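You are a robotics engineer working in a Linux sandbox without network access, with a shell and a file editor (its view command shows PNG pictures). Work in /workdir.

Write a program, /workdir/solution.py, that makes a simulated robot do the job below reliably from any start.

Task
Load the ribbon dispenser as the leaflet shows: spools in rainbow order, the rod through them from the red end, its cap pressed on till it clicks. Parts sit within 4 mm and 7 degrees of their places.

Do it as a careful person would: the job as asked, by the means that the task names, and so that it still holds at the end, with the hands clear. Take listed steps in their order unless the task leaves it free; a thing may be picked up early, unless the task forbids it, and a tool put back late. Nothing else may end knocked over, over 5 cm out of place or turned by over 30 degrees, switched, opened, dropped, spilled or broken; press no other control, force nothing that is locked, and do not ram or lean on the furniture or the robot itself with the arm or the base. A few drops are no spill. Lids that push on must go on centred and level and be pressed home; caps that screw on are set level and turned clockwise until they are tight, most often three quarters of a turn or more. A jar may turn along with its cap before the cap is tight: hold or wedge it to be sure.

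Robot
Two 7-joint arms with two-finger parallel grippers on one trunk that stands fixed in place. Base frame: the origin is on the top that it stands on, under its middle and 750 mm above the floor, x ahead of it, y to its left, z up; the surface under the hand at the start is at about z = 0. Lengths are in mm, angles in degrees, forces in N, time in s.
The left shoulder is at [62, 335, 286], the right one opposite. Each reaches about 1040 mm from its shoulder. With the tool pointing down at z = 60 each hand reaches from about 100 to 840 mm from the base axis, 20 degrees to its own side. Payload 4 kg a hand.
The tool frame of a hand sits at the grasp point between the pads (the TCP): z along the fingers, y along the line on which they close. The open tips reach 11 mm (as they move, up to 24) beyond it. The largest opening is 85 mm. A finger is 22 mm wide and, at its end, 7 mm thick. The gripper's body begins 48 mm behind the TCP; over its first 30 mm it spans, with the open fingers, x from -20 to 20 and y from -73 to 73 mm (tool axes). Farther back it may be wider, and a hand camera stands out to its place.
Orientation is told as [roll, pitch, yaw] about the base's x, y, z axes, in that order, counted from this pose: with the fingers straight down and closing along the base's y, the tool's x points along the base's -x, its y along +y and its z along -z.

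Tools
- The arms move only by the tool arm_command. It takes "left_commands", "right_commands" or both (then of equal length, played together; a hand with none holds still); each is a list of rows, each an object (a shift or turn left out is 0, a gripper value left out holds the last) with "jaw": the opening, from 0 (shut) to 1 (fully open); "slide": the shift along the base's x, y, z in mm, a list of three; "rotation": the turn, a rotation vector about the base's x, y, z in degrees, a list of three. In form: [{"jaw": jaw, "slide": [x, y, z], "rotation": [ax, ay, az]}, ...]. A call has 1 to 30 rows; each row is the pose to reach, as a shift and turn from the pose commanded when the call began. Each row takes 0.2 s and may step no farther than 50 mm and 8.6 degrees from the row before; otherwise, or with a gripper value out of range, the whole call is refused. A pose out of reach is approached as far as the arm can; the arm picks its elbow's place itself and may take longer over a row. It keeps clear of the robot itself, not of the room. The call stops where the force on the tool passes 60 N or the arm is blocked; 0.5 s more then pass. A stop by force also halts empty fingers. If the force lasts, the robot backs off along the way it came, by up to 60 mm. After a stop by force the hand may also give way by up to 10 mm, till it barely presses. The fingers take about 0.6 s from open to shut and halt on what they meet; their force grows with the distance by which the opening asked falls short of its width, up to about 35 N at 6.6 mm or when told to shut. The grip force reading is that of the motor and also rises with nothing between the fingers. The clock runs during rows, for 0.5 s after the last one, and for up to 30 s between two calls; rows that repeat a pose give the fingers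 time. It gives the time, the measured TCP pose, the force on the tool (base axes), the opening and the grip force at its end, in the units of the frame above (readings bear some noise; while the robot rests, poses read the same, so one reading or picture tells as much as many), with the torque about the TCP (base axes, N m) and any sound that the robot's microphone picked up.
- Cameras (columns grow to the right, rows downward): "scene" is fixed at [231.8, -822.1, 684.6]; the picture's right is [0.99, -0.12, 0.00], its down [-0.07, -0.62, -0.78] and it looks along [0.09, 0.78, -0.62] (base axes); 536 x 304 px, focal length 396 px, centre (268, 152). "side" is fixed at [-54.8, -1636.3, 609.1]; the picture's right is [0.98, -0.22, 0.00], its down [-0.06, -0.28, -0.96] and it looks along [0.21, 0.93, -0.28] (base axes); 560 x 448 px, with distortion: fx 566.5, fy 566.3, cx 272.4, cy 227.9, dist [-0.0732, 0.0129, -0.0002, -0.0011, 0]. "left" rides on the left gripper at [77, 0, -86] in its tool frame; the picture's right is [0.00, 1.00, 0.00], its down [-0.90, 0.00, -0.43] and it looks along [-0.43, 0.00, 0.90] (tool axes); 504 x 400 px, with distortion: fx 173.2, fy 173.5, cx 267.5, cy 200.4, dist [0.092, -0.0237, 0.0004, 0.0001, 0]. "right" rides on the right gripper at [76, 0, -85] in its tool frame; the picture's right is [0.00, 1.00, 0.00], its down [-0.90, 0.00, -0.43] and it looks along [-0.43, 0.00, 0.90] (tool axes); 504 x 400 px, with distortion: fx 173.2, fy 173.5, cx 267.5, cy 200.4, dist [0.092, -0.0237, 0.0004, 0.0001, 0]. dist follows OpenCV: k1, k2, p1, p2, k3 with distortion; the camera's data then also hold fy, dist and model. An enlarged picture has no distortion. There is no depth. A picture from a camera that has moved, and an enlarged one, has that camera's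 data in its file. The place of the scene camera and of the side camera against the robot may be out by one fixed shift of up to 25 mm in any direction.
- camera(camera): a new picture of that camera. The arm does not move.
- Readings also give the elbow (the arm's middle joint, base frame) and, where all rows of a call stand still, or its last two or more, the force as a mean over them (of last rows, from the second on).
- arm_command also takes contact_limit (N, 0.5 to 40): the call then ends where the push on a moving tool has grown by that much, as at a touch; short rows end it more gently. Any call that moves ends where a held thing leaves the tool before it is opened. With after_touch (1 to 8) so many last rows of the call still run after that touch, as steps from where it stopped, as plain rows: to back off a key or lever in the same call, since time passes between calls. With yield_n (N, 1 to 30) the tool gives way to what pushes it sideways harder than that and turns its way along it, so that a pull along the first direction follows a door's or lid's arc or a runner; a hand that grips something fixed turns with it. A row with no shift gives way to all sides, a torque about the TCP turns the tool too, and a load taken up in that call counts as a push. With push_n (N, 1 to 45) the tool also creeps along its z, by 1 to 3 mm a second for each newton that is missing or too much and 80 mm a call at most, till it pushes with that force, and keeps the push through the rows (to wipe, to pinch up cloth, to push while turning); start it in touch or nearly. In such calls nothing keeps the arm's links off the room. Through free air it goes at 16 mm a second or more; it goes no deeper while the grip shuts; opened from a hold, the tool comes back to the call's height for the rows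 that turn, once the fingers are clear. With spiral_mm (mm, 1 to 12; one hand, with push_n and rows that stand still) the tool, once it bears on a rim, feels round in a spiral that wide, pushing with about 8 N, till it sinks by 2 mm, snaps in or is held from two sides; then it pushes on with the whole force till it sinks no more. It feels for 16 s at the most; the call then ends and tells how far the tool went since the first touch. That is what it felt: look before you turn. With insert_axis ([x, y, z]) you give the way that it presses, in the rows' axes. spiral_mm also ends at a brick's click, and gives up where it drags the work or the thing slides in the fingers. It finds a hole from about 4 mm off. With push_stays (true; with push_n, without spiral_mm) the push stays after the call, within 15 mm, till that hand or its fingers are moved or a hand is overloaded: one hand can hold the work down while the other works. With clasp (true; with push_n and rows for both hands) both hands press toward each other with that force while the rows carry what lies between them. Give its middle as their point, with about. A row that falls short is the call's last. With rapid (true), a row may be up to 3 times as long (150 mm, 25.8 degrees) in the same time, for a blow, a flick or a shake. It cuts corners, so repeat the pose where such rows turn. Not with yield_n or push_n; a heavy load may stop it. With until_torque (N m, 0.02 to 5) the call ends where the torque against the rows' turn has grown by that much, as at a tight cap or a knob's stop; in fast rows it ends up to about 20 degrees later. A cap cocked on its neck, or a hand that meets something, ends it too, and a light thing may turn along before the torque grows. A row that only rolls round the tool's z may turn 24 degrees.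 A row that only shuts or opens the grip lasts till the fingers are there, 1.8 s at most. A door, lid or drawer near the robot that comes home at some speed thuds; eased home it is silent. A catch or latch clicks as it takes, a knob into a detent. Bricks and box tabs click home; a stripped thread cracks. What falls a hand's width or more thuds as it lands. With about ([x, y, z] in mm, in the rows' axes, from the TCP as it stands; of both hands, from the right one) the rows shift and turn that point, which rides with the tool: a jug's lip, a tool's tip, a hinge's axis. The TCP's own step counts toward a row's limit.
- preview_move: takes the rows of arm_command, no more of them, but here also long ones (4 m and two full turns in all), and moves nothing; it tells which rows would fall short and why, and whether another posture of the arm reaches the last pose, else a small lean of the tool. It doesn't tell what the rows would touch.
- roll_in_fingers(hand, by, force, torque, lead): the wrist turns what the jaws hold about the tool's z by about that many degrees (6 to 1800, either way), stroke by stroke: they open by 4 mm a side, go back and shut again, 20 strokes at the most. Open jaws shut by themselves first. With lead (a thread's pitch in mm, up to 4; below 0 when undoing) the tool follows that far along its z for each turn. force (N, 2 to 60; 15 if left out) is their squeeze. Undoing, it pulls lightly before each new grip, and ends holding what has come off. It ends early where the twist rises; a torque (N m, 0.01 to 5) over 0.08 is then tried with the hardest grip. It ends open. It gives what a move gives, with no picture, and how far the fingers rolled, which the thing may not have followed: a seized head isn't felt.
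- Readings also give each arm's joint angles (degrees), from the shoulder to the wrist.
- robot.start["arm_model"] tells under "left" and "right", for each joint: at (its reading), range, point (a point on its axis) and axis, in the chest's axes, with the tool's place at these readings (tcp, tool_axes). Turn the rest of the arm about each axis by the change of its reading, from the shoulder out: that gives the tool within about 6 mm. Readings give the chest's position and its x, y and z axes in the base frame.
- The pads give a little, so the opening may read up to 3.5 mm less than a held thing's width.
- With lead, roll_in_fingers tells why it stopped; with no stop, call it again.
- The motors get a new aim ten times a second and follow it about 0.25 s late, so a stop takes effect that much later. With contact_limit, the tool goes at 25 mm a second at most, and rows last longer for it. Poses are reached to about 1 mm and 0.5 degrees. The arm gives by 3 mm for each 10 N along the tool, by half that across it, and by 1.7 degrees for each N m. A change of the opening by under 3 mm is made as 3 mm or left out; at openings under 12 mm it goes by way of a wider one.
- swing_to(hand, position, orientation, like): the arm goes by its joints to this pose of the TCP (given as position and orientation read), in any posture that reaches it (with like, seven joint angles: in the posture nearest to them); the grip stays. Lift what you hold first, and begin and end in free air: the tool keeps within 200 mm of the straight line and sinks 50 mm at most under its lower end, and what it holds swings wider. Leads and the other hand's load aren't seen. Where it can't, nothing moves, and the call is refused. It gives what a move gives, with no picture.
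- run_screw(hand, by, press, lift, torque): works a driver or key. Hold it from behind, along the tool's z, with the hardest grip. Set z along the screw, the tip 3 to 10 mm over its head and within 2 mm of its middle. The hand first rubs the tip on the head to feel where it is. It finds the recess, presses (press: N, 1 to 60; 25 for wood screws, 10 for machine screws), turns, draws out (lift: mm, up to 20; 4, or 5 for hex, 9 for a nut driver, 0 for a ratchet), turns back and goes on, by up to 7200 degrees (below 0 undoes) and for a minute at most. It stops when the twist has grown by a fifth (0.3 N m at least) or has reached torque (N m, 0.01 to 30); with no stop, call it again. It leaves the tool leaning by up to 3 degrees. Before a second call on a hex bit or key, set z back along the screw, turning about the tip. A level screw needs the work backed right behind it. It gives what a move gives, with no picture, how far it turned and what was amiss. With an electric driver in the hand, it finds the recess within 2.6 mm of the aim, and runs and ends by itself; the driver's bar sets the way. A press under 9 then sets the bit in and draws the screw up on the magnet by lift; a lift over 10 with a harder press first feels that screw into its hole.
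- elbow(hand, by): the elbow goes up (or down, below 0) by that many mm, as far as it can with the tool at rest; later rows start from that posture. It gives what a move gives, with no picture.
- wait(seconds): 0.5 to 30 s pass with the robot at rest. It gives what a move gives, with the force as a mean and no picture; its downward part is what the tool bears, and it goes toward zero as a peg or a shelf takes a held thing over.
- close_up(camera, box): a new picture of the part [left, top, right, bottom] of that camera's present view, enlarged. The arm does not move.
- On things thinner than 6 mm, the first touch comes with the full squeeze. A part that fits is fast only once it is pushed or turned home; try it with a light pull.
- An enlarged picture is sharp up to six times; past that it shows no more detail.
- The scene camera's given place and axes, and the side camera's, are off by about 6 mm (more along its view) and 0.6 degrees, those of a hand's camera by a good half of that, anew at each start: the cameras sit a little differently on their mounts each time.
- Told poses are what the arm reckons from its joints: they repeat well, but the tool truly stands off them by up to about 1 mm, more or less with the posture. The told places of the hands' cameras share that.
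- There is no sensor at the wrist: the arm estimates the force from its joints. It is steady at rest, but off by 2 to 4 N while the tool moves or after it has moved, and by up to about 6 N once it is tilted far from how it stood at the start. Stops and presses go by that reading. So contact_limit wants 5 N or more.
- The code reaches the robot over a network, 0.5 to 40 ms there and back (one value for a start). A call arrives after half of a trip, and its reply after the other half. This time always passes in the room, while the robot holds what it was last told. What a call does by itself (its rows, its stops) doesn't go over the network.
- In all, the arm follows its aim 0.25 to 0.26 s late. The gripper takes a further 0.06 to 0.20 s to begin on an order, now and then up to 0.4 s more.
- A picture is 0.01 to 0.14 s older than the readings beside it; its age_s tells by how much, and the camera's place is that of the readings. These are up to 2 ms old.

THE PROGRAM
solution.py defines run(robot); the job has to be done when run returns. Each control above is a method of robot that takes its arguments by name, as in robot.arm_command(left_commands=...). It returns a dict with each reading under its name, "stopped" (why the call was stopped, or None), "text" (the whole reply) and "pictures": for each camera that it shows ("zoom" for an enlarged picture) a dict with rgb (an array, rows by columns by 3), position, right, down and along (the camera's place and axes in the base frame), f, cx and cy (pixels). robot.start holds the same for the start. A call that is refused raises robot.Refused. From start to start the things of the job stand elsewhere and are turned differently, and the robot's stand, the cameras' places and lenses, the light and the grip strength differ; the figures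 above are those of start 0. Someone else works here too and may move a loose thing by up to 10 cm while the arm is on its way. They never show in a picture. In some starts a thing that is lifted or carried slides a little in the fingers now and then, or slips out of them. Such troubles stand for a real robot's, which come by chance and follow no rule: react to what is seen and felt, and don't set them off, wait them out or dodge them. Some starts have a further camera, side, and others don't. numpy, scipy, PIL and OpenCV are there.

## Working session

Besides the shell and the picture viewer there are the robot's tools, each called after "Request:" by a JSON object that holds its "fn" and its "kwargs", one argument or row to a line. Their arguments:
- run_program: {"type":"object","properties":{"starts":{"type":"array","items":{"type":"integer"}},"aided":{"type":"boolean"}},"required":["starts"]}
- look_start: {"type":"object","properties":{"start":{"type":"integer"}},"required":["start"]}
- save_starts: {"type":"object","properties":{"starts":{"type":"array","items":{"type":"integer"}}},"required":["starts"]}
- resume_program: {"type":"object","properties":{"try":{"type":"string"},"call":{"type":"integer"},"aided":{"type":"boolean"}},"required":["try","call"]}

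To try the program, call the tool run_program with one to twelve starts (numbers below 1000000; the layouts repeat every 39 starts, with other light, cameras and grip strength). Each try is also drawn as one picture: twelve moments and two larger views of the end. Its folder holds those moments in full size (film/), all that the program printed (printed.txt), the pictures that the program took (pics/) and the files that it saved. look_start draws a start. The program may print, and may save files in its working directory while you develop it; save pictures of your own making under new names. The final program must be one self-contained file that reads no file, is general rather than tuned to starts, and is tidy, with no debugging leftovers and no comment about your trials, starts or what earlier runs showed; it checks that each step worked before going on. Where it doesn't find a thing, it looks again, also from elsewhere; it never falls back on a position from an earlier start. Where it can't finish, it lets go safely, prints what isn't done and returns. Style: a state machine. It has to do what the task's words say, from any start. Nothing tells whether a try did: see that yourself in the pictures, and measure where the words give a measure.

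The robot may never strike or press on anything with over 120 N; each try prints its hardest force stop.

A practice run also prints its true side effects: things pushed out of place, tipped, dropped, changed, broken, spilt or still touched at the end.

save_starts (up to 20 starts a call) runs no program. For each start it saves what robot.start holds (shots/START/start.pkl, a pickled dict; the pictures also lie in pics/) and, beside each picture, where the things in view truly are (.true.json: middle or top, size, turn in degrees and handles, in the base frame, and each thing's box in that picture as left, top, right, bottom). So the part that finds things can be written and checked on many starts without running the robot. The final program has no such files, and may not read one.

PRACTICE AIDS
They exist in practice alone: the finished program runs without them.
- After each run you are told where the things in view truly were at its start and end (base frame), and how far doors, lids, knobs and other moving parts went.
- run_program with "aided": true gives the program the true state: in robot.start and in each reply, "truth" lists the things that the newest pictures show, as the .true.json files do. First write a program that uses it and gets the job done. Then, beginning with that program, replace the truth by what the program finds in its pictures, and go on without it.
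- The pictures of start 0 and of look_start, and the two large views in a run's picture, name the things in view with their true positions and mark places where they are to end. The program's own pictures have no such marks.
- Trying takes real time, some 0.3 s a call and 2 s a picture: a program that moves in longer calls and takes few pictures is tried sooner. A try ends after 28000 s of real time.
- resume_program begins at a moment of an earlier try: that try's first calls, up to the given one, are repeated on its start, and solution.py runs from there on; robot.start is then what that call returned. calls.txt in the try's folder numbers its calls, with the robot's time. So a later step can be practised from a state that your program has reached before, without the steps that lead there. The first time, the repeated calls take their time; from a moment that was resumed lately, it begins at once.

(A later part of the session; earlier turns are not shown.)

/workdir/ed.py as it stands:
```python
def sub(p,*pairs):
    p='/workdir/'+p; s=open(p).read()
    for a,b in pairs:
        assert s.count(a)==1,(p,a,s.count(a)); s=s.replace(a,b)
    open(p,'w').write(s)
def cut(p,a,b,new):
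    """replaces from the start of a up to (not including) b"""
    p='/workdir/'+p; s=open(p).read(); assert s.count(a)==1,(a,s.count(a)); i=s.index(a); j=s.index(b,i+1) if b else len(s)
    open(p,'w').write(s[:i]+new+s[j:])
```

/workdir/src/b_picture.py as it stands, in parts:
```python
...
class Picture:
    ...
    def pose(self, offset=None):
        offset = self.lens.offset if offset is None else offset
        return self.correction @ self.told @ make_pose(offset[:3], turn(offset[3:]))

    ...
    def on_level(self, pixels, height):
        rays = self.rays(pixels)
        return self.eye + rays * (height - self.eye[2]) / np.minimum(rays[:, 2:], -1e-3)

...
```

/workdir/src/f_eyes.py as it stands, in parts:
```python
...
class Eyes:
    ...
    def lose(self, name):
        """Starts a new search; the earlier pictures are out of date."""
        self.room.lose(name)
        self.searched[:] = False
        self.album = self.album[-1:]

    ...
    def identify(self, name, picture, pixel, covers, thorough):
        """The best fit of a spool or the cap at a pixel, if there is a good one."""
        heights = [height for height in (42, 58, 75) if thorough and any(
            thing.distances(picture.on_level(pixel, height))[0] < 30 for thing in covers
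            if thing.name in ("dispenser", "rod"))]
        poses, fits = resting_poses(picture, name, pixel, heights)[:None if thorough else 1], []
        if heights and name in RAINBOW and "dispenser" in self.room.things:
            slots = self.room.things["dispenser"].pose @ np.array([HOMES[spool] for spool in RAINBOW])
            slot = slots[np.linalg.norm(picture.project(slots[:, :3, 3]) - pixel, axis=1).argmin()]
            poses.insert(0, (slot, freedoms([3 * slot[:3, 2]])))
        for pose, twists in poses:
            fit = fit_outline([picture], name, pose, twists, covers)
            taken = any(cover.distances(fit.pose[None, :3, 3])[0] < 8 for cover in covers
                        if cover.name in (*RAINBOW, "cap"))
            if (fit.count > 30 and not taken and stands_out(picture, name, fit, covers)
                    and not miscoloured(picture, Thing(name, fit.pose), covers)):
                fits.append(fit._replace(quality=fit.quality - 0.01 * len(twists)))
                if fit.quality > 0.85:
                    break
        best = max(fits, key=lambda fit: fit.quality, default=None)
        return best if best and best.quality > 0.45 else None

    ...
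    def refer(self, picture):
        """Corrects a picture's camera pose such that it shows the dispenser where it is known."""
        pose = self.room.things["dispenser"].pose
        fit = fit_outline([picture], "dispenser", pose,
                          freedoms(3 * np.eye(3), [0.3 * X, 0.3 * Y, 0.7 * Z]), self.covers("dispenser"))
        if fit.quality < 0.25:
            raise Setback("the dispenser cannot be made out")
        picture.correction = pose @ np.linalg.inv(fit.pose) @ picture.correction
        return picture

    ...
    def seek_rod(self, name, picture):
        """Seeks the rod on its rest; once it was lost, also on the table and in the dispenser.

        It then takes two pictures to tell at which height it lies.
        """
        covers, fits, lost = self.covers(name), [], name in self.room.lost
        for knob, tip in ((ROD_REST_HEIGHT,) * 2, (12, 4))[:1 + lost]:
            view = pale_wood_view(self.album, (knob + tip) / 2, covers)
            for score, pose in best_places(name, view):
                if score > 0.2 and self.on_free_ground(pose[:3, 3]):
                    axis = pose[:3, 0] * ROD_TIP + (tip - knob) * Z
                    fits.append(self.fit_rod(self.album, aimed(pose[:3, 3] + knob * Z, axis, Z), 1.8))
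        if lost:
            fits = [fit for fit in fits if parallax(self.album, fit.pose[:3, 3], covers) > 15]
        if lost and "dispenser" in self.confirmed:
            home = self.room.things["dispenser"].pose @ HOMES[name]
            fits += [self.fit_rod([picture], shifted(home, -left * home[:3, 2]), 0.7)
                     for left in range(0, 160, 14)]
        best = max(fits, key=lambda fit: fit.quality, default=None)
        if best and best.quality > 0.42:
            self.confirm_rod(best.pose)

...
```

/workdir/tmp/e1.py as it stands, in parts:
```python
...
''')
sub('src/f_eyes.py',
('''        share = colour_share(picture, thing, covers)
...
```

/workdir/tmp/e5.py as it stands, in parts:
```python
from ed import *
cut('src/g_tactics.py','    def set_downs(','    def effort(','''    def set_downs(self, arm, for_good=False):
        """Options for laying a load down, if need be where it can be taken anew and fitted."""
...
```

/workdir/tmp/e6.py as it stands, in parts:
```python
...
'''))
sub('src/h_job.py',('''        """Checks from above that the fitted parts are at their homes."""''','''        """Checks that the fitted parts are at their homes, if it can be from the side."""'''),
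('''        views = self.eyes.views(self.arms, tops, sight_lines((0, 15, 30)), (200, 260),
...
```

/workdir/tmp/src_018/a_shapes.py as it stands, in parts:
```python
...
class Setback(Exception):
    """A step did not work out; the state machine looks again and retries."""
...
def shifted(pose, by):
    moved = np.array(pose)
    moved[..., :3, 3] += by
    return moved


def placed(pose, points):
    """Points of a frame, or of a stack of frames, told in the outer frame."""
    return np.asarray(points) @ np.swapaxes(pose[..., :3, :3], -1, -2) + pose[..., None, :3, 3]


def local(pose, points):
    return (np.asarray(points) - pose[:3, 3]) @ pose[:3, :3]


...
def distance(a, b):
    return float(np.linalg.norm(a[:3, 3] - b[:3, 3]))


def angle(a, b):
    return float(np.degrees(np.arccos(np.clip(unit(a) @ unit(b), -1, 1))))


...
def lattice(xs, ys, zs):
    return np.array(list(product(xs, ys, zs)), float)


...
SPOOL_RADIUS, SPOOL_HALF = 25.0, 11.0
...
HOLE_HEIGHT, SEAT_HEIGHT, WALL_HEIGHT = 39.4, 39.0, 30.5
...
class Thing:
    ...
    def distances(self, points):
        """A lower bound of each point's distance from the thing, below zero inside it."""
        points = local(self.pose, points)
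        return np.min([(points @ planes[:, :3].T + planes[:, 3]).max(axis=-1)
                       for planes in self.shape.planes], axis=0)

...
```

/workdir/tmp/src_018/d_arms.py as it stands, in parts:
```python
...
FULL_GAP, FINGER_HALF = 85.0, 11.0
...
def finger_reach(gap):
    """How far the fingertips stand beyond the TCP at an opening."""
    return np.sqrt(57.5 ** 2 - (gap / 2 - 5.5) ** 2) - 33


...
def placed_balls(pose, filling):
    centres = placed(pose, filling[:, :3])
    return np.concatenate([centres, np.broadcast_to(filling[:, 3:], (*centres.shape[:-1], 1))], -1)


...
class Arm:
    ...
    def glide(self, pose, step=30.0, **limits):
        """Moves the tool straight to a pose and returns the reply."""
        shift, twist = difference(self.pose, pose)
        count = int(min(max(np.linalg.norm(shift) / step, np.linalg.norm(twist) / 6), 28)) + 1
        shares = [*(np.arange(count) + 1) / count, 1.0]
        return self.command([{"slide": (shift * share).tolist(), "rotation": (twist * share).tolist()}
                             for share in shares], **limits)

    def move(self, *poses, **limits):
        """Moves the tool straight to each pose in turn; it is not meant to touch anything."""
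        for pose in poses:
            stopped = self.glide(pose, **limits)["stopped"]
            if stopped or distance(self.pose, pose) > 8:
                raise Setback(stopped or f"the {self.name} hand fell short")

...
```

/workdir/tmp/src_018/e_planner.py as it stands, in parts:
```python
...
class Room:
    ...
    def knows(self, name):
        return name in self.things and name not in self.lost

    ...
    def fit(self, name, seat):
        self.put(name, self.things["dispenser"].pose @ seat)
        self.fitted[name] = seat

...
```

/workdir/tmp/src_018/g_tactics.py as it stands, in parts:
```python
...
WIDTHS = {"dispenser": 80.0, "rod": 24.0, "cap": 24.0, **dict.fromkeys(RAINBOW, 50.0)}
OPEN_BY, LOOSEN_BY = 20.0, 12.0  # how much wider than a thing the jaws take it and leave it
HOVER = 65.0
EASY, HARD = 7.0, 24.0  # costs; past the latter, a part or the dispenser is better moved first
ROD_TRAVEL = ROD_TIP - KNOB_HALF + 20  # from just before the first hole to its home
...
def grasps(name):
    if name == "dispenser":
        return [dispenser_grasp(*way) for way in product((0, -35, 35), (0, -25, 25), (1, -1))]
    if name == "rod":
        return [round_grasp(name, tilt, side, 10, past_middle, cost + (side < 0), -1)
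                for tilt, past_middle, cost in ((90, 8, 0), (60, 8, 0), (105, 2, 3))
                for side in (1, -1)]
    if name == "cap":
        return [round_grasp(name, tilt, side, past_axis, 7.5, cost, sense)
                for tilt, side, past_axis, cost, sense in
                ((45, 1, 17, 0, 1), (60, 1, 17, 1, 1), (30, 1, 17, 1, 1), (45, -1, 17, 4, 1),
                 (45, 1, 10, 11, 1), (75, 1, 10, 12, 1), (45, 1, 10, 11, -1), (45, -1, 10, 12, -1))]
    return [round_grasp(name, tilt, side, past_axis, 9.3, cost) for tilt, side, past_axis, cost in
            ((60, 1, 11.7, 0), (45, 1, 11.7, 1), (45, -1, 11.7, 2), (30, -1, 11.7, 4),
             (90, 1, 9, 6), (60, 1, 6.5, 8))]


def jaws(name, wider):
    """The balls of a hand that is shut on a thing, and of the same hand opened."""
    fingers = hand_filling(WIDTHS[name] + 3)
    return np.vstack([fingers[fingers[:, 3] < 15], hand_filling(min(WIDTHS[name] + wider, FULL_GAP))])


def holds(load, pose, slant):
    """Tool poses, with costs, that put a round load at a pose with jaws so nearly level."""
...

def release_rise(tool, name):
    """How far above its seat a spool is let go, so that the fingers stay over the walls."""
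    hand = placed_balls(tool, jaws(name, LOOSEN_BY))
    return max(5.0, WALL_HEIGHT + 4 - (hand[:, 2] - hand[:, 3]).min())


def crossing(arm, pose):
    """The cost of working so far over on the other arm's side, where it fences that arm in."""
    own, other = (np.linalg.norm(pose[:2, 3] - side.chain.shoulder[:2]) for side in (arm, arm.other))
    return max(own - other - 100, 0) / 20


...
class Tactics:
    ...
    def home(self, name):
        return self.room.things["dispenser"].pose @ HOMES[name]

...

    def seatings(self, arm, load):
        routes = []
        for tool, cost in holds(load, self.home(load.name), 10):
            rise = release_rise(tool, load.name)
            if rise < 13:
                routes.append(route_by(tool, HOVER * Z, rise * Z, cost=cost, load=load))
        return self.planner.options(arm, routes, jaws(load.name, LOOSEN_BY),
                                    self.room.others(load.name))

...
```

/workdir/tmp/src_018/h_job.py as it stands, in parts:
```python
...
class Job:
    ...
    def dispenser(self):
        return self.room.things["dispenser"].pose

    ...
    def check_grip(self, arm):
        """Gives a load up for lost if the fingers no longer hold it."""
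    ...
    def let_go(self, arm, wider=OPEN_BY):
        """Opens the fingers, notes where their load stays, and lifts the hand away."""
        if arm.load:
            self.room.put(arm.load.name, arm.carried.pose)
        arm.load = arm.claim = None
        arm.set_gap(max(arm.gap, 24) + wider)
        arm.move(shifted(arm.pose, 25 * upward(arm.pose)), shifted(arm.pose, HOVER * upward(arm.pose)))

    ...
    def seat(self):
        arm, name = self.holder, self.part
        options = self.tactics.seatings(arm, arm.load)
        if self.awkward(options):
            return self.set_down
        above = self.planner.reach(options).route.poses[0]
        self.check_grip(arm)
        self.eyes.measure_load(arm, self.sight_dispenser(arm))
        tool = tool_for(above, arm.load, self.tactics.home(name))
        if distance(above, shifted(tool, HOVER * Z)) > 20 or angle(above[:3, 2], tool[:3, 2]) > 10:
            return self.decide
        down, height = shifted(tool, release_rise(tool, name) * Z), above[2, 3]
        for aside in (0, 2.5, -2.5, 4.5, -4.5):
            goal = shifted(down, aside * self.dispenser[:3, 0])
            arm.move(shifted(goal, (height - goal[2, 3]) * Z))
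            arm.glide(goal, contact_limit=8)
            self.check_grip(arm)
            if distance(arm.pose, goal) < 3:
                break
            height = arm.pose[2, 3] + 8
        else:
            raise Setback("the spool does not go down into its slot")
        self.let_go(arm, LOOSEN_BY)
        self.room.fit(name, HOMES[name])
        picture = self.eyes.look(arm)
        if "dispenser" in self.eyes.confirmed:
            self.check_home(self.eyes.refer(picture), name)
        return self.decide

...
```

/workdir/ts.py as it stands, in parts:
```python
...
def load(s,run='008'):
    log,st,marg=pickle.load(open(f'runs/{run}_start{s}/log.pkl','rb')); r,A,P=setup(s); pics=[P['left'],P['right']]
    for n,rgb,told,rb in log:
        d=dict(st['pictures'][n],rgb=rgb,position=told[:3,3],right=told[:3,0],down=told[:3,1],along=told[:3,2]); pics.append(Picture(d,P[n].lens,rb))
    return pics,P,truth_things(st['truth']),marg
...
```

```bash
cd /workdir && cat > tmp/e2.py <<'E'
from ed import *
cut('src/g_tactics.py','def release_rise','def crossing','')
sub('src/g_tactics.py',
('''    def seatings(self, arm, load):
        routes = []
        for tool, cost in holds(load, self.home(load.name), 10):
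            rise = release_rise(tool, load.name)
            if rise < 13:
''','''    def release_rise(self, tool, name):
        """How far above its seat a spool is let go.

        The fingers have to stay over the walls, and too high to pinch the next spool.
        """
        hand = placed_balls(tool, jaws(name, LOOSEN_BY))
        rises = [5.0, WALL_HEIGHT + 4 - (hand[:, 2] - hand[:, 3]).min()]
        pads = placed(tool, lattice((-FINGER_HALF, FINGER_HALF), (0,),
                                    finger_reach(WIDTHS[name]) - np.arange(30)))
        for other in self.room.fitted:
            beside = np.abs(local(self.home(other), pads)[:, 2]) < SPOOL_HALF + 1.5
            rises += list(SEAT_HEIGHT + 4 - pads[beside, 2])
        return max(rises)

    def seatings(self, arm, load):
        routes = []
        for tool, cost in holds(load, self.home(load.name), 10):
            rise = self.release_rise(tool, load.name)
            if rise < HIGHEST_RISE:
'''),
('HOVER = 65.0\n','HOVER, HIGHEST_RISE = 65.0, 13.0\n'),
('(45, -1, 11.7, 2), (30, -1, 11.7, 4),','(45, -1, 11.7, 4), (30, -1, 11.7, 5),'))
cut('src/h_job.py','''        if distance(above, shifted(tool, HOVER * Z)) > 20 or''','''            arm.move(shifted(goal, (height''','''        goals = [shifted(tool, aside * self.dispenser[:3, 0]) for aside in (0, 2.5, -2.5, 4.5, -4.5)]
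        rises = [self.tactics.release_rise(goal, name) for goal in goals]
        if (distance(above, shifted(tool, HOVER * Z)) > 20 or angle(above[:3, 2], tool[:3, 2]) > 10
                or rises[0] > HIGHEST_RISE + 0.5):
            return self.decide
        height = above[2, 3]
        for goal in (shifted(goal, rise * Z) for goal, rise in zip(goals, rises) if rise < HIGHEST_RISE + 1):
''')
sub('src/f_eyes.py',
('''        if fit.quality < 0.25:
            raise Setback("the dispenser cannot''','''        if fit.quality < 0.55:
            self.lose("dispenser")
            raise Setback("the dispenser cannot'''),
('''        It then takes two pictures to tell at which height it lies.
        """
''','''        It then takes two pictures to tell at which height it lies. The dispenser has to be
        known, since its walls look like the rod.
        """
        if not self.room.knows("dispenser"):
            return
'''),
('''        heights = [height for height in (42, 58, 75) if thorough and any(
            thing.distances(picture.on_level(pixel, height))[0] < 30 for thing in covers
            if thing.name in ("dispenser", "rod"))]
''','''        heights = [height for height in (28, 42, 58, 75) if thorough and any(
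            thing.distances(picture.on_level(pixel, height))[0] < 26 for thing in covers
            if thing.name != "leaflet")]
'''))
E
./py tmp/e2.py; sed -n '/def seat(/,/def claim_rod_way/p' src/h_job.py; cat simall.sh x_drop.py mkres.py
```

```text
    def seat(self):
        arm, name = self.holder, self.part
        options = self.tactics.seatings(arm, arm.load)
        if self.awkward(options):
            return self.set_down
        above = self.planner.reach(options).route.poses[0]
        self.check_grip(arm)
        self.eyes.measure_load(arm, self.sight_dispenser(arm))
        tool = tool_for(above, arm.load, self.tactics.home(name))
        goals = [shifted(tool, aside * self.dispenser[:3, 0]) for aside in (0, 2.5, -2.5, 4.5, -4.5)]
        rises = [self.tactics.release_rise(goal, name) for goal in goals]
        if (distance(above, shifted(tool, HOVER * Z)) > 20 or angle(above[:3, 2], tool[:3, 2]) > 10
                or rises[0] > HIGHEST_RISE + 0.5):
            return self.decide
        height = above[2, 3]
        for goal in (shifted(goal, rise * Z) for goal, rise in zip(goals, rises) if rise < HIGHEST_RISE + 1):
            arm.move(shifted(goal, (height - goal[2, 3]) * Z))
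            arm.glide(goal, contact_limit=8)
            self.check_grip(arm)
            if distance(arm.pose, goal) < 3:
                break
            height = arm.pose[2, 3] + 8
        else:
            raise Setback("the spool does not go down into its slot")
        self.let_go(arm, LOOSEN_BY)
        self.room.fit(name, HOMES[name])
        picture = self.eyes.look(arm)
        if "dispenser" in self.eyes.confirmed:
            self.check_home(self.eyes.refer(picture), name)
        return self.decide

    # The rod

    def claim_rod_way(self, arm):
export OMP_NUM_THREADS=1 OPENBLAS_NUM_THREADS=1; cd /workdir
(./py sim.py $1 $(seq 0 2 38) > tmp/s0.txt 2>&1 &  ./py sim.py $1 $(seq 1 2 38) > tmp/s1.txt 2>&1; wait); sort -n tmp/s0.txt tmp/s1.txt > tmp/s.txt
grep -E "recover|untangle|set_down|relocate|Error|cpu=[0-9]{3}" tmp/s.txt | cut -c1-230; wc -l < tmp/s.txt


# ---- dev only: lets chosen parts fall, as a slip would
import random as _rd
_DROPS=dict(globals().get('_DROPLIST',{}))
def _maybe_drop(arm,chance):
    if arm.load and _DROPS.get(arm.load.name,0)>0 and _rd.random()<chance:
        _DROPS[arm.load.name]-=1; _log('  ! TEST DROP',arm.load.name,arm.carried.position)
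        arm.command([{'jaw':(arm.gap+8)/85}]*3+[{'jaw':0}]*3); raise Setback('test drop')
_sw=Arm.swing
def _swing(s,q):
    if s.load and _DROPS.get(s.load.name,0)>0 and _rd.random()<.7:
        try: _sw(s,s.posture+(q-s.posture)*_rd.uniform(.1,1))
        except s.robot.Refused: pass
        _maybe_drop(s,1)
    return _sw(s,q)
Arm.swing=_swing
# mkres.py RUN call [extra files]: builds a solution that resumes from the last snapshot at or before that call
import sys,pickle,zlib,base64,os
P=pickle.load(open(f'runs/{sys.argv[1]}/calls.pkl','rb')); c=[c for c in P if c[0]=='snap' and c[1]<=int(sys.argv[2])][-1]
blob=base64.b64encode(zlib.compress(pickle.dumps((P[0][1],c)))).decode()
open('tmp/res.py','w').write(f"\nimport zlib as _z, base64 as _b\n_RES=_pk.loads(_z.decompress(_b.b64decode('{blob}')))\n")
os.system('./build.sh devtools.py x_log.py tmp/res.py '+' '.join(sys.argv[3:])); print('resume at call',c[1],c[7]['state'],c[2])
```

```bash
cd /workdir && cat > tmp/e3.py <<'E'
from ed import *
cut('src/h_job.py','''        goals = [shifted(tool, aside''','''        self.let_go(arm, LOOSEN_BY)''','''        if (distance(above, shifted(tool, HOVER * Z)) > 20 or angle(above[:3, 2], tool[:3, 2]) > 10
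                or self.tactics.release_rise(tool, name) > HIGHEST_RISE + 0.5):
            return self.decide
        self.lower_into_slot(arm, tool)
''')
sub('src/h_job.py',('''    # The rod

''','''    def lower_into_slot(self, arm, tool):
        """Lowers a spool towards its seat; where it touches down early, tries a little aside."""
        height = arm.pose[2, 3]
        for aside in (0, 2.5, -2.5, 4.5, -4.5):
            goal = shifted(tool, aside * self.dispenser[:3, 0])
            rise = self.tactics.release_rise(goal, self.part)
            if rise < HIGHEST_RISE + 1:
                arm.move(shifted(goal, (height - goal[2, 3]) * Z))
                arm.glide(shifted(goal, rise * Z), contact_limit=8)
                self.check_grip(arm)
                if distance(arm.pose, shifted(goal, rise * Z)) < 3:
                    return
                height = arm.pose[2, 3] + 8
        raise Setback("the spool does not go down into its slot")

    # The rod

'''))
sub('src/f_eyes.py',('fit.quality - 0.01 * len(twists)','fit.quality + 0.02 * (1 - len(twists))'))
E
./py tmp/e3.py; ./build.sh devtools.py x_log.py; time bash simall.sh
```

```text
2550 solution.py
3 t=365 cpu=32 relocate:rod [right 90] [left 135] | 
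11 t=340 cpu=16 relocate:rod [right 90] [left 120] | 
12 t=315 cpu=24 relocate:rod [right 90] [left 120] | 
15 t=359 cpu=30 relocate:rod [left 90] [right 135] | 
20 t=317 cpu=15 relocate:rod [left 90] [right 120] | 
27 t=318 cpu=12 relocate:rod [left 90] [right 120] | 
33 t=308 cpu=12 relocate:rod [left 90] [right 120] | 
34 t=315 cpu=18 relocate:rod [left 90] [right 135] | 
38 t=340 cpu=25 relocate:rod [left 90] [left 120] | 
39
real	5m5.472s
user	10m1.675s
sys	0m0.773s
```

Request:
{"fn": "run_program", "kwargs": {
  "starts": [26,28,33,34,37,1,12,19,23,41,45,53],
  "aided": true
}}

```text
start 26: the program ran to its end; ended at 399 s after 246 calls; force stops 0; side effects: none; picture: runs/019_start26/film.png
truly, at the start (base frame, mm): ribbon dispenser middle [494.0, 119.0, 29.0], turned -162.0 degrees; red spool middle [254.0, 94.0, 11.0], turned -120.0 degrees; orange spool middle [772.0, 166.0, 11.0], turned 27.0 degrees; yellow spool middle [78.0, 94.0, 11.0], turned -75.0 degrees; green spool middle [396.0, 216.0, 11.0], turned 131.0 degrees; teal spool middle [820.0, 91.0, 11.0], turned -170.0 degrees; blue spool middle [271.0, 253.0, 11.0], turned -20.0 degrees; purple spool middle [638.0, 272.0, 11.0], turned -150.0 degrees; pink spool middle [176.0, -58.0, 11.0], turned -146.0 degrees; wooden rod middle [530.0, 9.0, 28.0], turned 108.0 degrees; end cap middle [314.0, 128.0, 13.0], turned -4.0 degrees; rod rest middle [544.0, 14.0, 15.0], turned -162.0 degrees; leaflet middle [592.0, -180.0, 133.0], turned -162.0 degrees
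truly, at the end (base frame, mm): ribbon dispenser middle [495.0, 121.0, 29.0], turned -161.0 degrees; red spool middle [586.0, 151.0, 39.0], turned -71.0 degrees; orange spool middle [560.0, 143.0, 39.0], turned -71.0 degrees; yellow spool middle [534.0, 134.0, 39.0], turned -71.0 degrees; green spool middle [508.0, 125.0, 39.0], turned 109.0 degrees; teal spool middle [482.0, 116.0, 39.0], turned 109.0 degrees; blue spool middle [455.0, 107.0, 39.0], turned -71.0 degrees; purple spool middle [429.0, 99.0, 39.0], turned 109.0 degrees; pink spool middle [403.0, 90.0, 39.0], turned -71.0 degrees; wooden rod middle [500.0, 122.0, 39.0], turned -71.0 degrees; end cap middle [368.0, 78.0, 39.0], turned 109.0 degrees; rod rest middle [544.0, 14.0, 15.0], turned -162.0 degrees; leaflet middle [592.0, -180.0, 133.0], turned -162.0 degrees
Done: the spools are in rainbow order, the rod is through them and its cap is on.
t=399 calls=243 wall=379
peak MB 288 (-1, -1) (-1, -1) (-1, -1)

start 28: the program ran to its end; ended at 450 s after 256 calls; force stops 0; side effects: none; picture: runs/019_start28/film.png
truly, at the start (base frame, mm): ribbon dispenser middle [250.0, -73.0, 29.0], turned 124.0 degrees; red spool middle [374.0, -284.0, 11.0], turned 130.0 degrees; orange spool middle [309.0, 213.0, 11.0], turned -159.0 degrees; yellow spool middle [151.0, -263.0, 11.0], turned -10.0 degrees; green spool middle [241.0, 123.0, 11.0], turned 8.0 degrees; teal spool middle [451.0, 356.0, 11.0], turned 27.0 degrees; blue spool middle [238.0, -217.0, 11.0], turned -156.0 degrees; purple spool middle [110.0, 201.0, 11.0], turned 84.0 degrees; pink spool middle [586.0, -285.0, 11.0], turned 117.0 degrees; wooden rod middle [435.0, -18.0, 28.0], turned -162.0 degrees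; end cap middle [415.0, -212.0, 13.0], turned -88.0 degrees; leaflet middle [624.0, 43.0, 133.0], turned -72.0 degrees; rod rest middle [430.0, -4.0, 15.0], turned -72.0 degrees
truly, at the end (base frame, mm): ribbon dispenser middle [251.0, -73.0, 29.0], turned 124.0 degrees; red spool middle [305.0, -152.0, 39.0], turned 34.0 degrees; orange spool middle [289.0, -129.0, 39.0], turned -146.0 degrees; yellow spool middle [274.0, -107.0, 39.0], turned -146.0 degrees; green spool middle [258.0, -84.0, 39.0], turned 34.0 degrees; teal spool middle [243.0, -62.0, 39.0], turned 34.0 degrees; blue spool middle [227.0, -38.0, 39.0], turned -146.0 degrees; purple spool middle [212.0, -16.0, 39.0], turned 34.0 degrees; pink spool middle [196.0, 8.0, 39.0], turned 34.0 degrees; wooden rod middle [254.0, -77.0, 39.0], turned -146.0 degrees; end cap middle [175.0, 38.0, 39.0], turned -146.0 degrees; rod rest middle [430.0, -4.0, 15.0], turned -72.0 degrees; leaflet middle [624.0, 43.0, 133.0], turned -72.0 degrees; burner cap middle [287.0, 828.0, 185.0], turned -79.0 degrees
seat (green): stopped (right hand): the held thing left the tool; the commanded pose is now the measured one
Done: the spools are in rainbow order, the rod is through them and its cap is on.
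t=450 calls=255 wall=449
peak MB 294 (-1, -1) (-1, -1) (-1, -1)

start 33: the program ran to its end; ended at 586 s after 366 calls; force stops 0; side effects: none; picture: runs/019_start33/film.png
truly, at the start (base frame, mm): ribbon dispenser middle [504.0, 105.0, 29.0], turned -166.0 degrees; red spool middle [102.0, 120.0, 11.0], turned -152.0 degrees; orange spool middle [735.0, 372.0, 11.0], turned 10.0 degrees; yellow spool middle [127.0, -43.0, 11.0], turned 139.0 degrees; green spool middle [613.0, 286.0, 11.0], turned -154.0 degrees; teal spool middle [710.0, 100.0, 11.0], turned -157.0 degrees; blue spool middle [203.0, 324.0, 11.0], turned 60.0 degrees; purple spool middle [799.0, 148.0, 11.0], turned 137.0 degrees; pink spool middle [278.0, 109.0, 11.0], turned 137.0 degrees; wooden rod middle [531.0, -8.0, 28.0], turned 104.0 degrees; end cap middle [303.0, 41.0, 13.0], turned 132.0 degrees; leaflet middle [579.0, -200.0, 133.0], turned -166.0 degrees; rod rest middle [546.0, -4.0, 15.0], turned -166.0 degrees
truly, at the end (base frame, mm): ribbon dispenser middle [442.0, 152.0, 29.0], turned -125.0 degrees; red spool middle [497.0, 230.0, 39.0], turned -35.0 degrees; orange spool middle [481.0, 207.0, 39.0], turned -35.0 degrees; yellow spool middle [465.0, 185.0, 39.0], turned 145.0 degrees; green spool middle [449.0, 162.0, 39.0], turned 145.0 degrees; teal spool middle [433.0, 140.0, 39.0], turned 145.0 degrees; blue spool middle [417.0, 117.0, 39.0], turned 145.0 degrees; purple spool middle [402.0, 95.0, 39.0], turned 145.0 degrees; pink spool middle [386.0, 72.0, 39.0], turned -35.0 degrees; wooden rod middle [445.0, 156.0, 39.0], turned 145.0 degrees; end cap middle [365.0, 42.0, 39.0], turned -35.0 degrees; rod rest middle [546.0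, -4.0, 15.0], turned -167.0 degrees; leaflet middle [579.0, -200.0, 133.0], turned -166.0 degrees
seat (red): the spool does not go down into its slot
seat (red): the spool does not go down into its slot
seat (blue): stopped (left hand): the held thing left the tool; the commanded pose is now the measured one
fetch (purple): stopped in row 4 (left hand): the held thing left the tool; the commanded pose is now the measured one
Done: the spools are in rainbow order, the rod is through them and its cap is on.
t=586 calls=362 wall=540
peak MB 299 (-1, -1) (-1, -1) (-1, -1)

start 34: the program ran to its end; ended at 437 s after 284 calls; force stops 0; side effects: none; picture: runs/019_start34/film.png
truly, at the start (base frame, mm): ribbon dispenser middle [187.0, -188.0, 29.0], turned -135.0 degrees; red spool middle [408.0, -327.0, 11.0], turned -5.0 degrees; orange spool middle [199.0, -22.0, 11.0], turned 79.0 degrees; yellow spool middle [507.0, -405.0, 11.0], turned 127.0 degrees; green spool middle [340.0, 175.0, 11.0], turned 64.0 degrees; teal spool middle [313.0, 311.0, 11.0], turned -38.0 degrees; blue spool middle [225.0, -285.0, 11.0], turned -107.0 degrees; purple spool middle [218.0, 182.0, 11.0], turned 56.0 degrees; pink spool middle [315.0, -223.0, 11.0], turned 139.0 degrees; wooden rod middle [432.0, -93.0, 28.0], turned -171.0 degrees; end cap middle [209.0, -391.0, 13.0], turned -28.0 degrees; rod rest middle [429.0, -78.0, 15.0], turned -81.0 degrees; leaflet middle [627.0, -60.0, 133.0], turned -81.0 degrees; flameless candle middle [501.0, -709.0, 32.0], turned -79.0 degrees
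truly, at the end (base frame, mm): ribbon dispenser middle [276.0, -126.0, 29.0], turned -91.0 degrees; red spool middle [278.0, -31.0, 39.0], turned -1.0 degrees; orange spool middle [277.0, -58.0, 39.0], turned -1.0 degrees; yellow spool middle [277.0, -86.0, 39.0], turned -1.0 degrees; green spool middle [276.0, -113.0, 39.0], turned -1.0 degrees; teal spool middle [276.0, -141.0, 39.0], turned 179.0 degrees; blue spool middle [275.0, -169.0, 39.0], turned 179.0 degrees; purple spool middle [274.0, -196.0, 39.0], turned -1.0 degrees; pink spool middle [274.0, -223.0, 40.0], turned 179.0 degrees; wooden rod middle [275.0, -120.0, 39.0], turned 179.0 degrees; end cap middle [163.0, -93.0, 15.0], turned 56.0 degrees; flameless candle middle [501.0, -709.0, 32.0], turned -79.0 degrees; candle cup middle [403.0, -729.0, 9.0], turned -79.0 degrees; corner post middle [456.0, -820.0, 80.0], turned 11.0 degrees; corner post middle [397.0, -831.0, 80.0], turned -79.0 degrees
brace (cap): stopped (right hand): the held thing left the tool; the commanded pose is now the measured one
fetch (cap): no arm has a free way there
fetch (cap): no arm has a free way there
fetch (cap): no arm has a free way there
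fetch (cap): no arm has a free way there
fetch (cap): no arm has a free way there
fetch (cap): no arm has a free way there
fetch (cap): no arm has a free way there
fetch (cap): no arm has a free way there
fetch (cap): no arm has a free way there
fetch (cap): no arm has a free way there
fetch (cap): no arm has a free way there
Not done: cap
t=432 calls=283 wall=414
peak MB 328 (-1, -1) (-1, -1) (-1, -1)

start 37: the program ran to its end; ended at 507 s after 291 calls; force stops 0; side effects: none; picture: runs/019_start37/film.png
truly, at the start (base frame, mm): ribbon dispenser middle [333.0, -75.0, 29.0], turned -79.0 degrees; red spool middle [486.0, -329.0, 11.0], turned -26.0 degrees; orange spool middle [328.0, 313.0, 11.0], turned -31.0 degrees; yellow spool middle [371.0, -481.0, 11.0], turned -133.0 degrees; green spool middle [303.0, 143.0, 11.0], turned -105.0 degrees; teal spool middle [395.0, 198.0, 11.0], turned -47.0 degrees; blue spool middle [424.0, -244.0, 11.0], turned 121.0 degrees; purple spool middle [113.0, 26.0, 11.0], turned -126.0 degrees; pink spool middle [251.0, -209.0, 11.0], turned -109.0 degrees; wooden rod middle [446.0, -52.0, 28.0], turned -169.0 degrees; end cap middle [167.0, -168.0, 13.0], turned 48.0 degrees; leaflet middle [640.0, -12.0, 133.0], turned -79.0 degrees; rod rest middle [442.0, -37.0, 15.0], turned -79.0 degrees
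truly, at the end (base frame, mm): ribbon dispenser middle [339.0, -89.0, 29.0], turned -79.0 degrees; red spool middle [320.0, 6.0, 39.0], turned -169.0 degrees; orange spool middle [326.0, -22.0, 39.0], turned -169.0 degrees; yellow spool middle [331.0, -49.0, 39.0], turned -169.0 degrees; green spool middle [336.0, -76.0, 39.0], turned 11.0 degrees; teal spool middle [341.0, -103.0, 39.0], turned -169.0 degrees; blue spool middle [347.0, -130.0, 39.0], turned 11.0 degrees; purple spool middle [352.0, -157.0, 39.0], turned 11.0 degrees; pink spool middle [357.0, -184.0, 40.0], turned -169.0 degrees; wooden rod middle [338.0, -84.0, 39.0], turned -169.0 degrees; end cap middle [364.0, -220.0, 39.0], turned 11.0 degrees; rod rest middle [443.0, -37.0, 15.0], turned -79.0 degrees; leaflet middle [640.0, -12.0, 133.0], turned -79.0 degrees; burner cap middle [287.0, 757.0, 185.0], turned -79.0 degrees; burner grate middle [170.0, 734.0, 185.0], turned -79.0 degrees
thread (rod): the rod's tip was caught
Done: the spools are in rainbow order, the rod is through them and its cap is on.
t=507 calls=284 wall=473
peak MB 280 (-1, -1) (-1, -1) (-1, -1)

start 1: the program ran to its end; ended at 454 s after 274 calls; force stops 0; side effects: none; picture: runs/019_start1/film.png
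truly, at the start (base frame, mm): ribbon dispenser middle [495.0, 98.0, 29.0], turned -163.0 degrees; red spool middle [380.0, 276.0, 11.0], turned 79.0 degrees; orange spool middle [795.0, 249.0, 11.0], turned 11.0 degrees; yellow spool middle [292.0, 55.0, 11.0], turned 49.0 degrees; green spool middle [590.0, 259.0, 11.0], turned -124.0 degrees; teal spool middle [721.0, 191.0, 11.0], turned -2.0 degrees; blue spool middle [217.0, -19.0, 11.0], turned -6.0 degrees; purple spool middle [707.0, 346.0, 11.0], turned 31.0 degrees; pink spool middle [326.0, 203.0, 11.0], turned 5.0 degrees; wooden rod middle [528.0, -13.0, 28.0], turned 107.0 degrees; end cap middle [170.0, 131.0, 13.0], turned 43.0 degrees; rod rest middle [542.0, -7.0, 15.0], turned -163.0 degrees; leaflet middle [586.0, -202.0, 133.0], turned -163.0 degrees
truly, at the end (base frame, mm): ribbon dispenser middle [495.0, 102.0, 29.0], turned -161.0 degrees; red spool middle [586.0, 133.0, 39.0], turned -71.0 degrees; orange spool middle [560.0, 124.0, 39.0], turned -71.0 degrees; yellow spool middle [534.0, 115.0, 39.0], turned 109.0 degrees; green spool middle [508.0, 107.0, 39.0], turned 109.0 degrees; teal spool middle [483.0, 98.0, 39.0], turned -71.0 degrees; blue spool middle [455.0, 89.0, 39.0], turned -71.0 degrees; purple spool middle [429.0, 80.0, 39.0], turned -71.0 degrees; pink spool middle [403.0, 71.0, 39.0], turned 109.0 degrees; wooden rod middle [500.0, 104.0, 39.0], turned -71.0 degrees; end cap middle [368.0, 59.0, 39.0], turned 109.0 degrees; rod rest middle [542.0, -7.0, 15.0], turned -163.0 degrees; leaflet middle [586.0, -202.0, 133.0], turned -163.0 degrees
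Done: the spools are in rainbow order, the rod is through them and its cap is on.
t=454 calls=266 wall=430
peak MB 328 (-1, -1) (-1, -1) (-1, -1)

start 12: the program ran to its end; ended at 499 s after 305 calls; force stops 0; side effects: none; picture: runs/019_start12/film.png
truly, at the start (base frame, mm): ribbon dispenser middle [134.0, -177.0, 29.0], turned 160.0 degrees; red spool middle [311.0, -251.0, 11.0], turned -19.0 degrees; orange spool middle [326.0, 138.0, 11.0], turned 59.0 degrees; yellow spool middle [459.0, -368.0, 11.0], turned -98.0 degrees; green spool middle [122.0, 55.0, 11.0], turned -46.0 degrees; teal spool middle [281.0, -25.0, 11.0], turned -47.0 degrees; blue spool middle [175.0, -377.0, 11.0], turned 129.0 degrees; purple spool middle [309.0, 278.0, 11.0], turned 57.0 degrees; pink spool middle [548.0, -418.0, 11.0], turned -67.0 degrees; wooden rod middle [444.0, -119.0, 28.0], turned -169.0 degrees; end cap middle [343.0, -311.0, 13.0], turned 45.0 degrees; flameless candle middle [501.0, -780.0, 32.0], turned -79.0 degrees; candle cup middle [403.0, -799.0, 9.0], turned -79.0 degrees; corner post middle [456.0, -891.0, 80.0], turned 11.0 degrees; corner post middle [397.0, -902.0, 80.0], turned -79.0 degrees; leaflet middle [638.0, -81.0, 133.0], turned -79.0 degrees
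truly, at the end (base frame, mm): ribbon dispenser middle [149.0, -96.0, 29.0], turned -138.0 degrees; red spool middle [220.0, -32.0, 39.0], turned -48.0 degrees; orange spool middle [199.0, -50.0, 39.0], turned 132.0 degrees; yellow spool middle [179.0, -68.0, 39.0], turned 132.0 degrees; green spool middle [158.0, -87.0, 39.0], turned -48.0 degrees; teal spool middle [138.0, -105.0, 39.0], turned -48.0 degrees; blue spool middle [118.0, -123.0, 39.0], turned -48.0 degrees; purple spool middle [97.0, -142.0, 39.0], turned -48.0 degrees; pink spool middle [76.0, -161.0, 39.0], turned -48.0 degrees; wooden rod middle [152.0, -92.0, 39.0], turned 132.0 degrees; end cap middle [49.0, -185.0, 39.0], turned -48.0 degrees; rod rest middle [455.0, -100.0, 15.0], turned -72.0 degrees; flameless candle middle [501.0, -780.0, 32.0], turned -79.0 degrees
brace (cap): stopped (right hand): the held thing left the tool; the commanded pose is now the measured one
Done: the spools are in rainbow order, the rod is through them and its cap is on.
t=499 calls=303 wall=472
peak MB 343 (-1, -1) (-1, -1) (-1, -1)

start 19: the program ran to its end; ended at 712 s after 354 calls; force stops 0; side effects: none; picture: runs/019_start19/film.png
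truly, at the start (base frame, mm): ribbon dispenser middle [51.0, -159.0, 29.0], turned -136.0 degrees; red spool middle [199.0, -175.0, 11.0], turned -170.0 degrees; orange spool middle [388.0, 189.0, 11.0], turned 40.0 degrees; yellow spool middle [441.0, -356.0, 11.0], turned 140.0 degrees; green spool middle [138.0, 146.0, 11.0], turned -150.0 degrees; teal spool middle [211.0, -37.0, 11.0], turned 47.0 degrees; blue spool middle [256.0, -461.0, 11.0], turned 61.0 degrees; purple spool middle [319.0, 70.0, 11.0], turned -88.0 degrees; pink spool middle [430.0, -499.0, 11.0], turned -58.0 degrees; wooden rod middle [374.0, -131.0, 28.0], turned -168.0 degrees; end cap middle [6.0, -381.0, 13.0], turned 105.0 degrees; leaflet middle [568.0, -90.0, 133.0], turned -78.0 degrees; rod rest middle [370.0, -116.0, 15.0], turned -78.0 degrees; flameless candle middle [430.0, -780.0, 32.0], turned -79.0 degrees; candle cup middle [332.0, -799.0, 9.0], turned -79.0 degrees; corner post middle [385.0, -891.0, 80.0], turned 11.0 degrees
truly, at the end (base frame, mm): ribbon dispenser middle [55.0, -161.0, 29.0], turned -139.0 degrees; red spool middle [127.0, -98.0, 39.0], turned 131.0 degrees; orange spool middle [106.0, -116.0, 39.0], turned 131.0 degrees; yellow spool middle [85.0, -134.0, 39.0], turned 131.0 degrees; green spool middle [65.0, -152.0, 40.0], turned -49.0 degrees; teal spool middle [44.0, -170.0, 39.0], turned -49.0 degrees; blue spool middle [23.0, -188.0, 40.0], turned 131.0 degrees; purple spool middle [2.0, -207.0, 39.0], turned 131.0 degrees; pink spool middle [-18.0, -225.0, 39.0], turned 131.0 degrees; wooden rod middle [59.0, -158.0, 39.0], turned 131.0 degrees; end cap middle [-46.0, -250.0, 39.0], turned -49.0 degrees
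Done: the spools are in rainbow order, the rod is through them and its cap is on.
t=712 calls=350 wall=639
peak MB 289 (-1, -1) (-1, -1) (-1, -1)

start 23: the program ran to its end; ended at 436 s after 253 calls; force stops 0; side effects: none; picture: runs/019_start23/film.png
truly, at the start (base frame, mm): ribbon dispenser middle [284.0, 3.0, 29.0], turned -90.0 degrees; red spool middle [486.0, -294.0, 11.0], turned -83.0 degrees; orange spool middle [465.0, 269.0, 11.0], turned 63.0 degrees; yellow spool middle [195.0, -350.0, 11.0], turned -97.0 degrees; green spool middle [290.0, 378.0, 11.0], turned 154.0 degrees; teal spool middle [322.0, 264.0, 11.0], turned 124.0 degrees; blue spool middle [358.0, -294.0, 11.0], turned -31.0 degrees; purple spool middle [157.0, 153.0, 11.0], turned 113.0 degrees; pink spool middle [308.0, -215.0, 11.0], turned -80.0 degrees; wooden rod middle [399.0, 3.0, 28.0], turned 180.0 degrees; end cap middle [238.0, -244.0, 13.0], turned -57.0 degrees; leaflet middle [597.0, 2.0, 133.0], turned -90.0 degrees; rod rest middle [399.0, 18.0, 15.0], turned -90.0 degrees
truly, at the end (base frame, mm): ribbon dispenser middle [285.0, 4.0, 29.0], turned -90.0 degrees; red spool middle [285.0, 100.0, 39.0], turned 180.0 degrees; orange spool middle [285.0, 72.0, 39.0], turned 0.0 degrees; yellow spool middle [285.0, 45.0, 39.0], turned 0.0 degrees; green spool middle [285.0, 17.0, 39.0], turned 180.0 degrees; teal spool middle [285.0, -9.0, 39.0], turned 180.0 degrees; blue spool middle [284.0, -37.0, 39.0], turned 0.0 degrees; purple spool middle [284.0, -64.0, 39.0], turned 0.0 degrees; pink spool middle [284.0, -92.0, 39.0], turned 180.0 degrees; wooden rod middle [284.0, 9.0, 39.0], turned 180.0 degrees; end cap middle [283.0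, -130.0, 39.0], turned 0.0 degrees; rod rest middle [399.0, 18.0, 15.0], turned -90.0 degrees; leaflet middle [597.0, 2.0, 133.0], turned -90.0 degrees; candle cup middle [402.0, -658.0, 9.0], turned -79.0 degrees; flameless candle middle [501.0, -639.0, 32.0], turned -79.0 degrees; corner post middle [397.0, -761.0, 80.0], turned -79.0 degrees
Done: the spools are in rainbow order, the rod is through them and its cap is on.
t=436 calls=249 wall=409
peak MB 280 (-1, -1) (-1, -1) (-1, -1)

start 41: the program ran to its end; ended at 539 s after 299 calls; force stops 0; side effects: none; picture: runs/019_start41/film.png
truly, at the start (base frame, mm): ribbon dispenser middle [258.0, -143.0, 29.0], turned -77.0 degrees; red spool middle [470.0, -475.0, 11.0], turned 168.0 degrees; orange spool middle [437.0, 246.0, 11.0], turned -119.0 degrees; yellow spool middle [229.0, -521.0, 11.0], turned 111.0 degrees; green spool middle [373.0, 142.0, 11.0], turned -42.0 degrees; teal spool middle [176.0, 156.0, 11.0], turned -81.0 degrees; blue spool middle [193.0, -314.0, 11.0], turned -36.0 degrees; purple spool middle [96.0, 216.0, 11.0], turned 5.0 degrees; pink spool middle [434.0, -376.0, 11.0], turned -32.0 degrees; wooden rod middle [370.0, -117.0, 28.0], turned -167.0 degrees; end cap middle [287.0, -350.0, 13.0], turned 88.0 degrees; leaflet middle [563.0, -73.0, 133.0], turned -77.0 degrees; rod rest middle [366.0, -103.0, 15.0], turned -77.0 degrees; flameless candle middle [430.0, -780.0, 32.0], turned -79.0 degrees
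truly, at the end (base frame, mm): ribbon dispenser middle [258.0, -141.0, 29.0], turned -77.0 degrees; red spool middle [237.0, -47.0, 39.0], turned -167.0 degrees; orange spool middle [243.0, -74.0, 39.0], turned 13.0 degrees; yellow spool middle [249.0, -100.0, 39.0], turned -167.0 degrees; green spool middle [255.0, -128.0, 39.0], turned 13.0 degrees; teal spool middle [261.0, -154.0, 39.0], turned 13.0 degrees; blue spool middle [267.0, -182.0, 40.0], turned 13.0 degrees; purple spool middle [273.0, -208.0, 39.0], turned -167.0 degrees; pink spool middle [279.0, -235.0, 39.0], turned -167.0 degrees; wooden rod middle [256.0, -136.0, 39.0], turned -167.0 degrees; end cap middle [286.0, -272.0, 39.0], turned -167.0 degrees; rod rest middle [367.0, -103.0, 15.0], turned -77.0 degrees; leaflet middle [563.0, -73.0, 133.0], turned -77.0 degrees
Done: the spools are in rainbow order, the rod is through them and its cap is on.
t=539 calls=295 wall=478
peak MB 289 (-1, -1) (-1, -1) (-1, -1)

start 45: the program ran to its end; ended at 611 s after 339 calls; force stops 0; side effects: none; picture: runs/019_start45/film.png
truly, at the start (base frame, mm): ribbon dispenser middle [260.0, -70.0, 29.0], turned -79.0 degrees; red spool middle [215.0, -308.0, 11.0], turned -14.0 degrees; orange spool middle [140.0, 66.0, 11.0], turned -151.0 degrees; yellow spool middle [120.0, -212.0, 11.0], turned 106.0 degrees; green spool middle [192.0, 189.0, 11.0], turned -13.0 degrees; teal spool middle [337.0, 223.0, 11.0], turned -136.0 degrees; blue spool middle [158.0, -364.0, 11.0], turned 119.0 degrees; purple spool middle [69.0, 148.0, 11.0], turned 124.0 degrees; pink spool middle [394.0, -328.0, 11.0], turned 80.0 degrees; wooden rod middle [373.0, -48.0, 28.0], turned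 -169.0 degrees; end cap middle [274.0, -440.0, 13.0], turned 121.0 degrees; flameless candle middle [430.0, -710.0, 32.0], turned -79.0 degrees; leaflet middle [568.0, -10.0, 133.0], turned -79.0 degrees; corner post middle [385.0, -820.0, 80.0], turned 11.0 degrees; candle cup middle [332.0, -729.0, 9.0], turned -79.0 degrees; corner post middle [326.0, -832.0, 80.0], turned -79.0 degrees
truly, at the end (base frame, mm): ribbon dispenser middle [265.0, -70.0, 29.0], turned -81.0 degrees; red spool middle [250.0, 24.0, 39.0], turned 9.0 degrees; orange spool middle [254.0, -3.0, 39.0], turned 9.0 degrees; yellow spool middle [259.0, -30.0, 39.0], turned -171.0 degrees; green spool middle [263.0, -57.0, 39.0], turned -171.0 degrees; teal spool middle [267.0, -85.0, 39.0], turned -171.0 degrees; blue spool middle [271.0, -112.0, 39.0], turned -171.0 degrees; purple spool middle [275.0, -139.0, 39.0], turned -171.0 degrees; pink spool middle [279.0, -167.0, 39.0], turned -171.0 degrees; wooden rod middle [263.0, -65.0, 39.0], turned -171.0 degrees; end cap middle [284.0, -203.0, 39.0], turned 9.0 degrees; rod rest middle [370.0, -34.0, 15.0], turned -79.0 degrees; leaflet middle [568.0, -10.0, 133.0], turned -79.0 degrees
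brace (cap): stopped (right hand): the held thing left the tool; the commanded pose is now the measured one
Done: the spools are in rainbow order, the rod is through them and its cap is on.
t=611 calls=337 wall=533
peak MB 326 (-1, -1) (-1, -1) (-1, -1)

start 53: the program ran to its end; ended at 462 s after 275 calls; force stops 0; side effects: none; picture: runs/019_start53/film.png
truly, at the start (base frame, mm): ribbon dispenser middle [324.0, -143.0, 29.0], turned -80.0 degrees; red spool middle [527.0, -380.0, 11.0], turned -121.0 degrees; orange spool middle [186.0, 178.0, 11.0], turned 26.0 degrees; yellow spool middle [324.0, -434.0, 11.0], turned 100.0 degrees; green spool middle [363.0, 256.0, 11.0], turned 170.0 degrees; teal spool middle [399.0, 146.0, 11.0], turned -94.0 degrees; blue spool middle [179.0, -277.0, 11.0], turned -86.0 degrees; purple spool middle [335.0, 77.0, 11.0], turned 97.0 degrees; pink spool middle [264.0, -530.0, 11.0], turned 43.0 degrees; wooden rod middle [438.0, -122.0, 28.0], turned -170.0 degrees; end cap middle [452.0, -483.0, 13.0], turned -173.0 degrees; leaflet middle [633.0, -86.0, 133.0], turned -80.0 degrees; rod rest middle [435.0, -107.0, 15.0], turned -80.0 degrees; flameless candle middle [500.0, -780.0, 32.0], turned -79.0 degrees; candle cup middle [402.0, -799.0, 9.0], turned -79.0 degrees
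truly, at the end (base frame, mm): ribbon dispenser middle [323.0, -141.0, 29.0], turned -78.0 degrees; red spool middle [303.0, -47.0, 39.0], turned -168.0 degrees; orange spool middle [309.0, -74.0, 39.0], turned 12.0 degrees; yellow spool middle [314.0, -101.0, 39.0], turned -168.0 degrees; green spool middle [320.0, -128.0, 39.0], turned 12.0 degrees; teal spool middle [325.0, -155.0, 39.0], turned -168.0 degrees; blue spool middle [331.0, -182.0, 39.0], turned 12.0 degrees; purple spool middle [336.0, -208.0, 40.0], turned 12.0 degrees; pink spool middle [342.0, -235.0, 39.0], turned -168.0 degrees; wooden rod middle [322.0, -136.0, 39.0], turned -168.0 degrees; end cap middle [350.0, -272.0, 39.0], turned 12.0 degrees; rod rest middle [435.0, -107.0, 15.0], turned -80.0 degrees; leaflet middle [633.0, -86.0, 133.0], turned -80.0 degrees; burner cap middle [288.0, 686.0, 185.0], turned -79.0 degrees
seat (teal): stopped (right hand): the held thing left the tool; the commanded pose is now the measured one
Done: the spools are in rainbow order, the rod is through them and its cap is on.
t=462 calls=269 wall=405
peak MB 280 (-1, -1) (-1, -1) (-1, -1)
```

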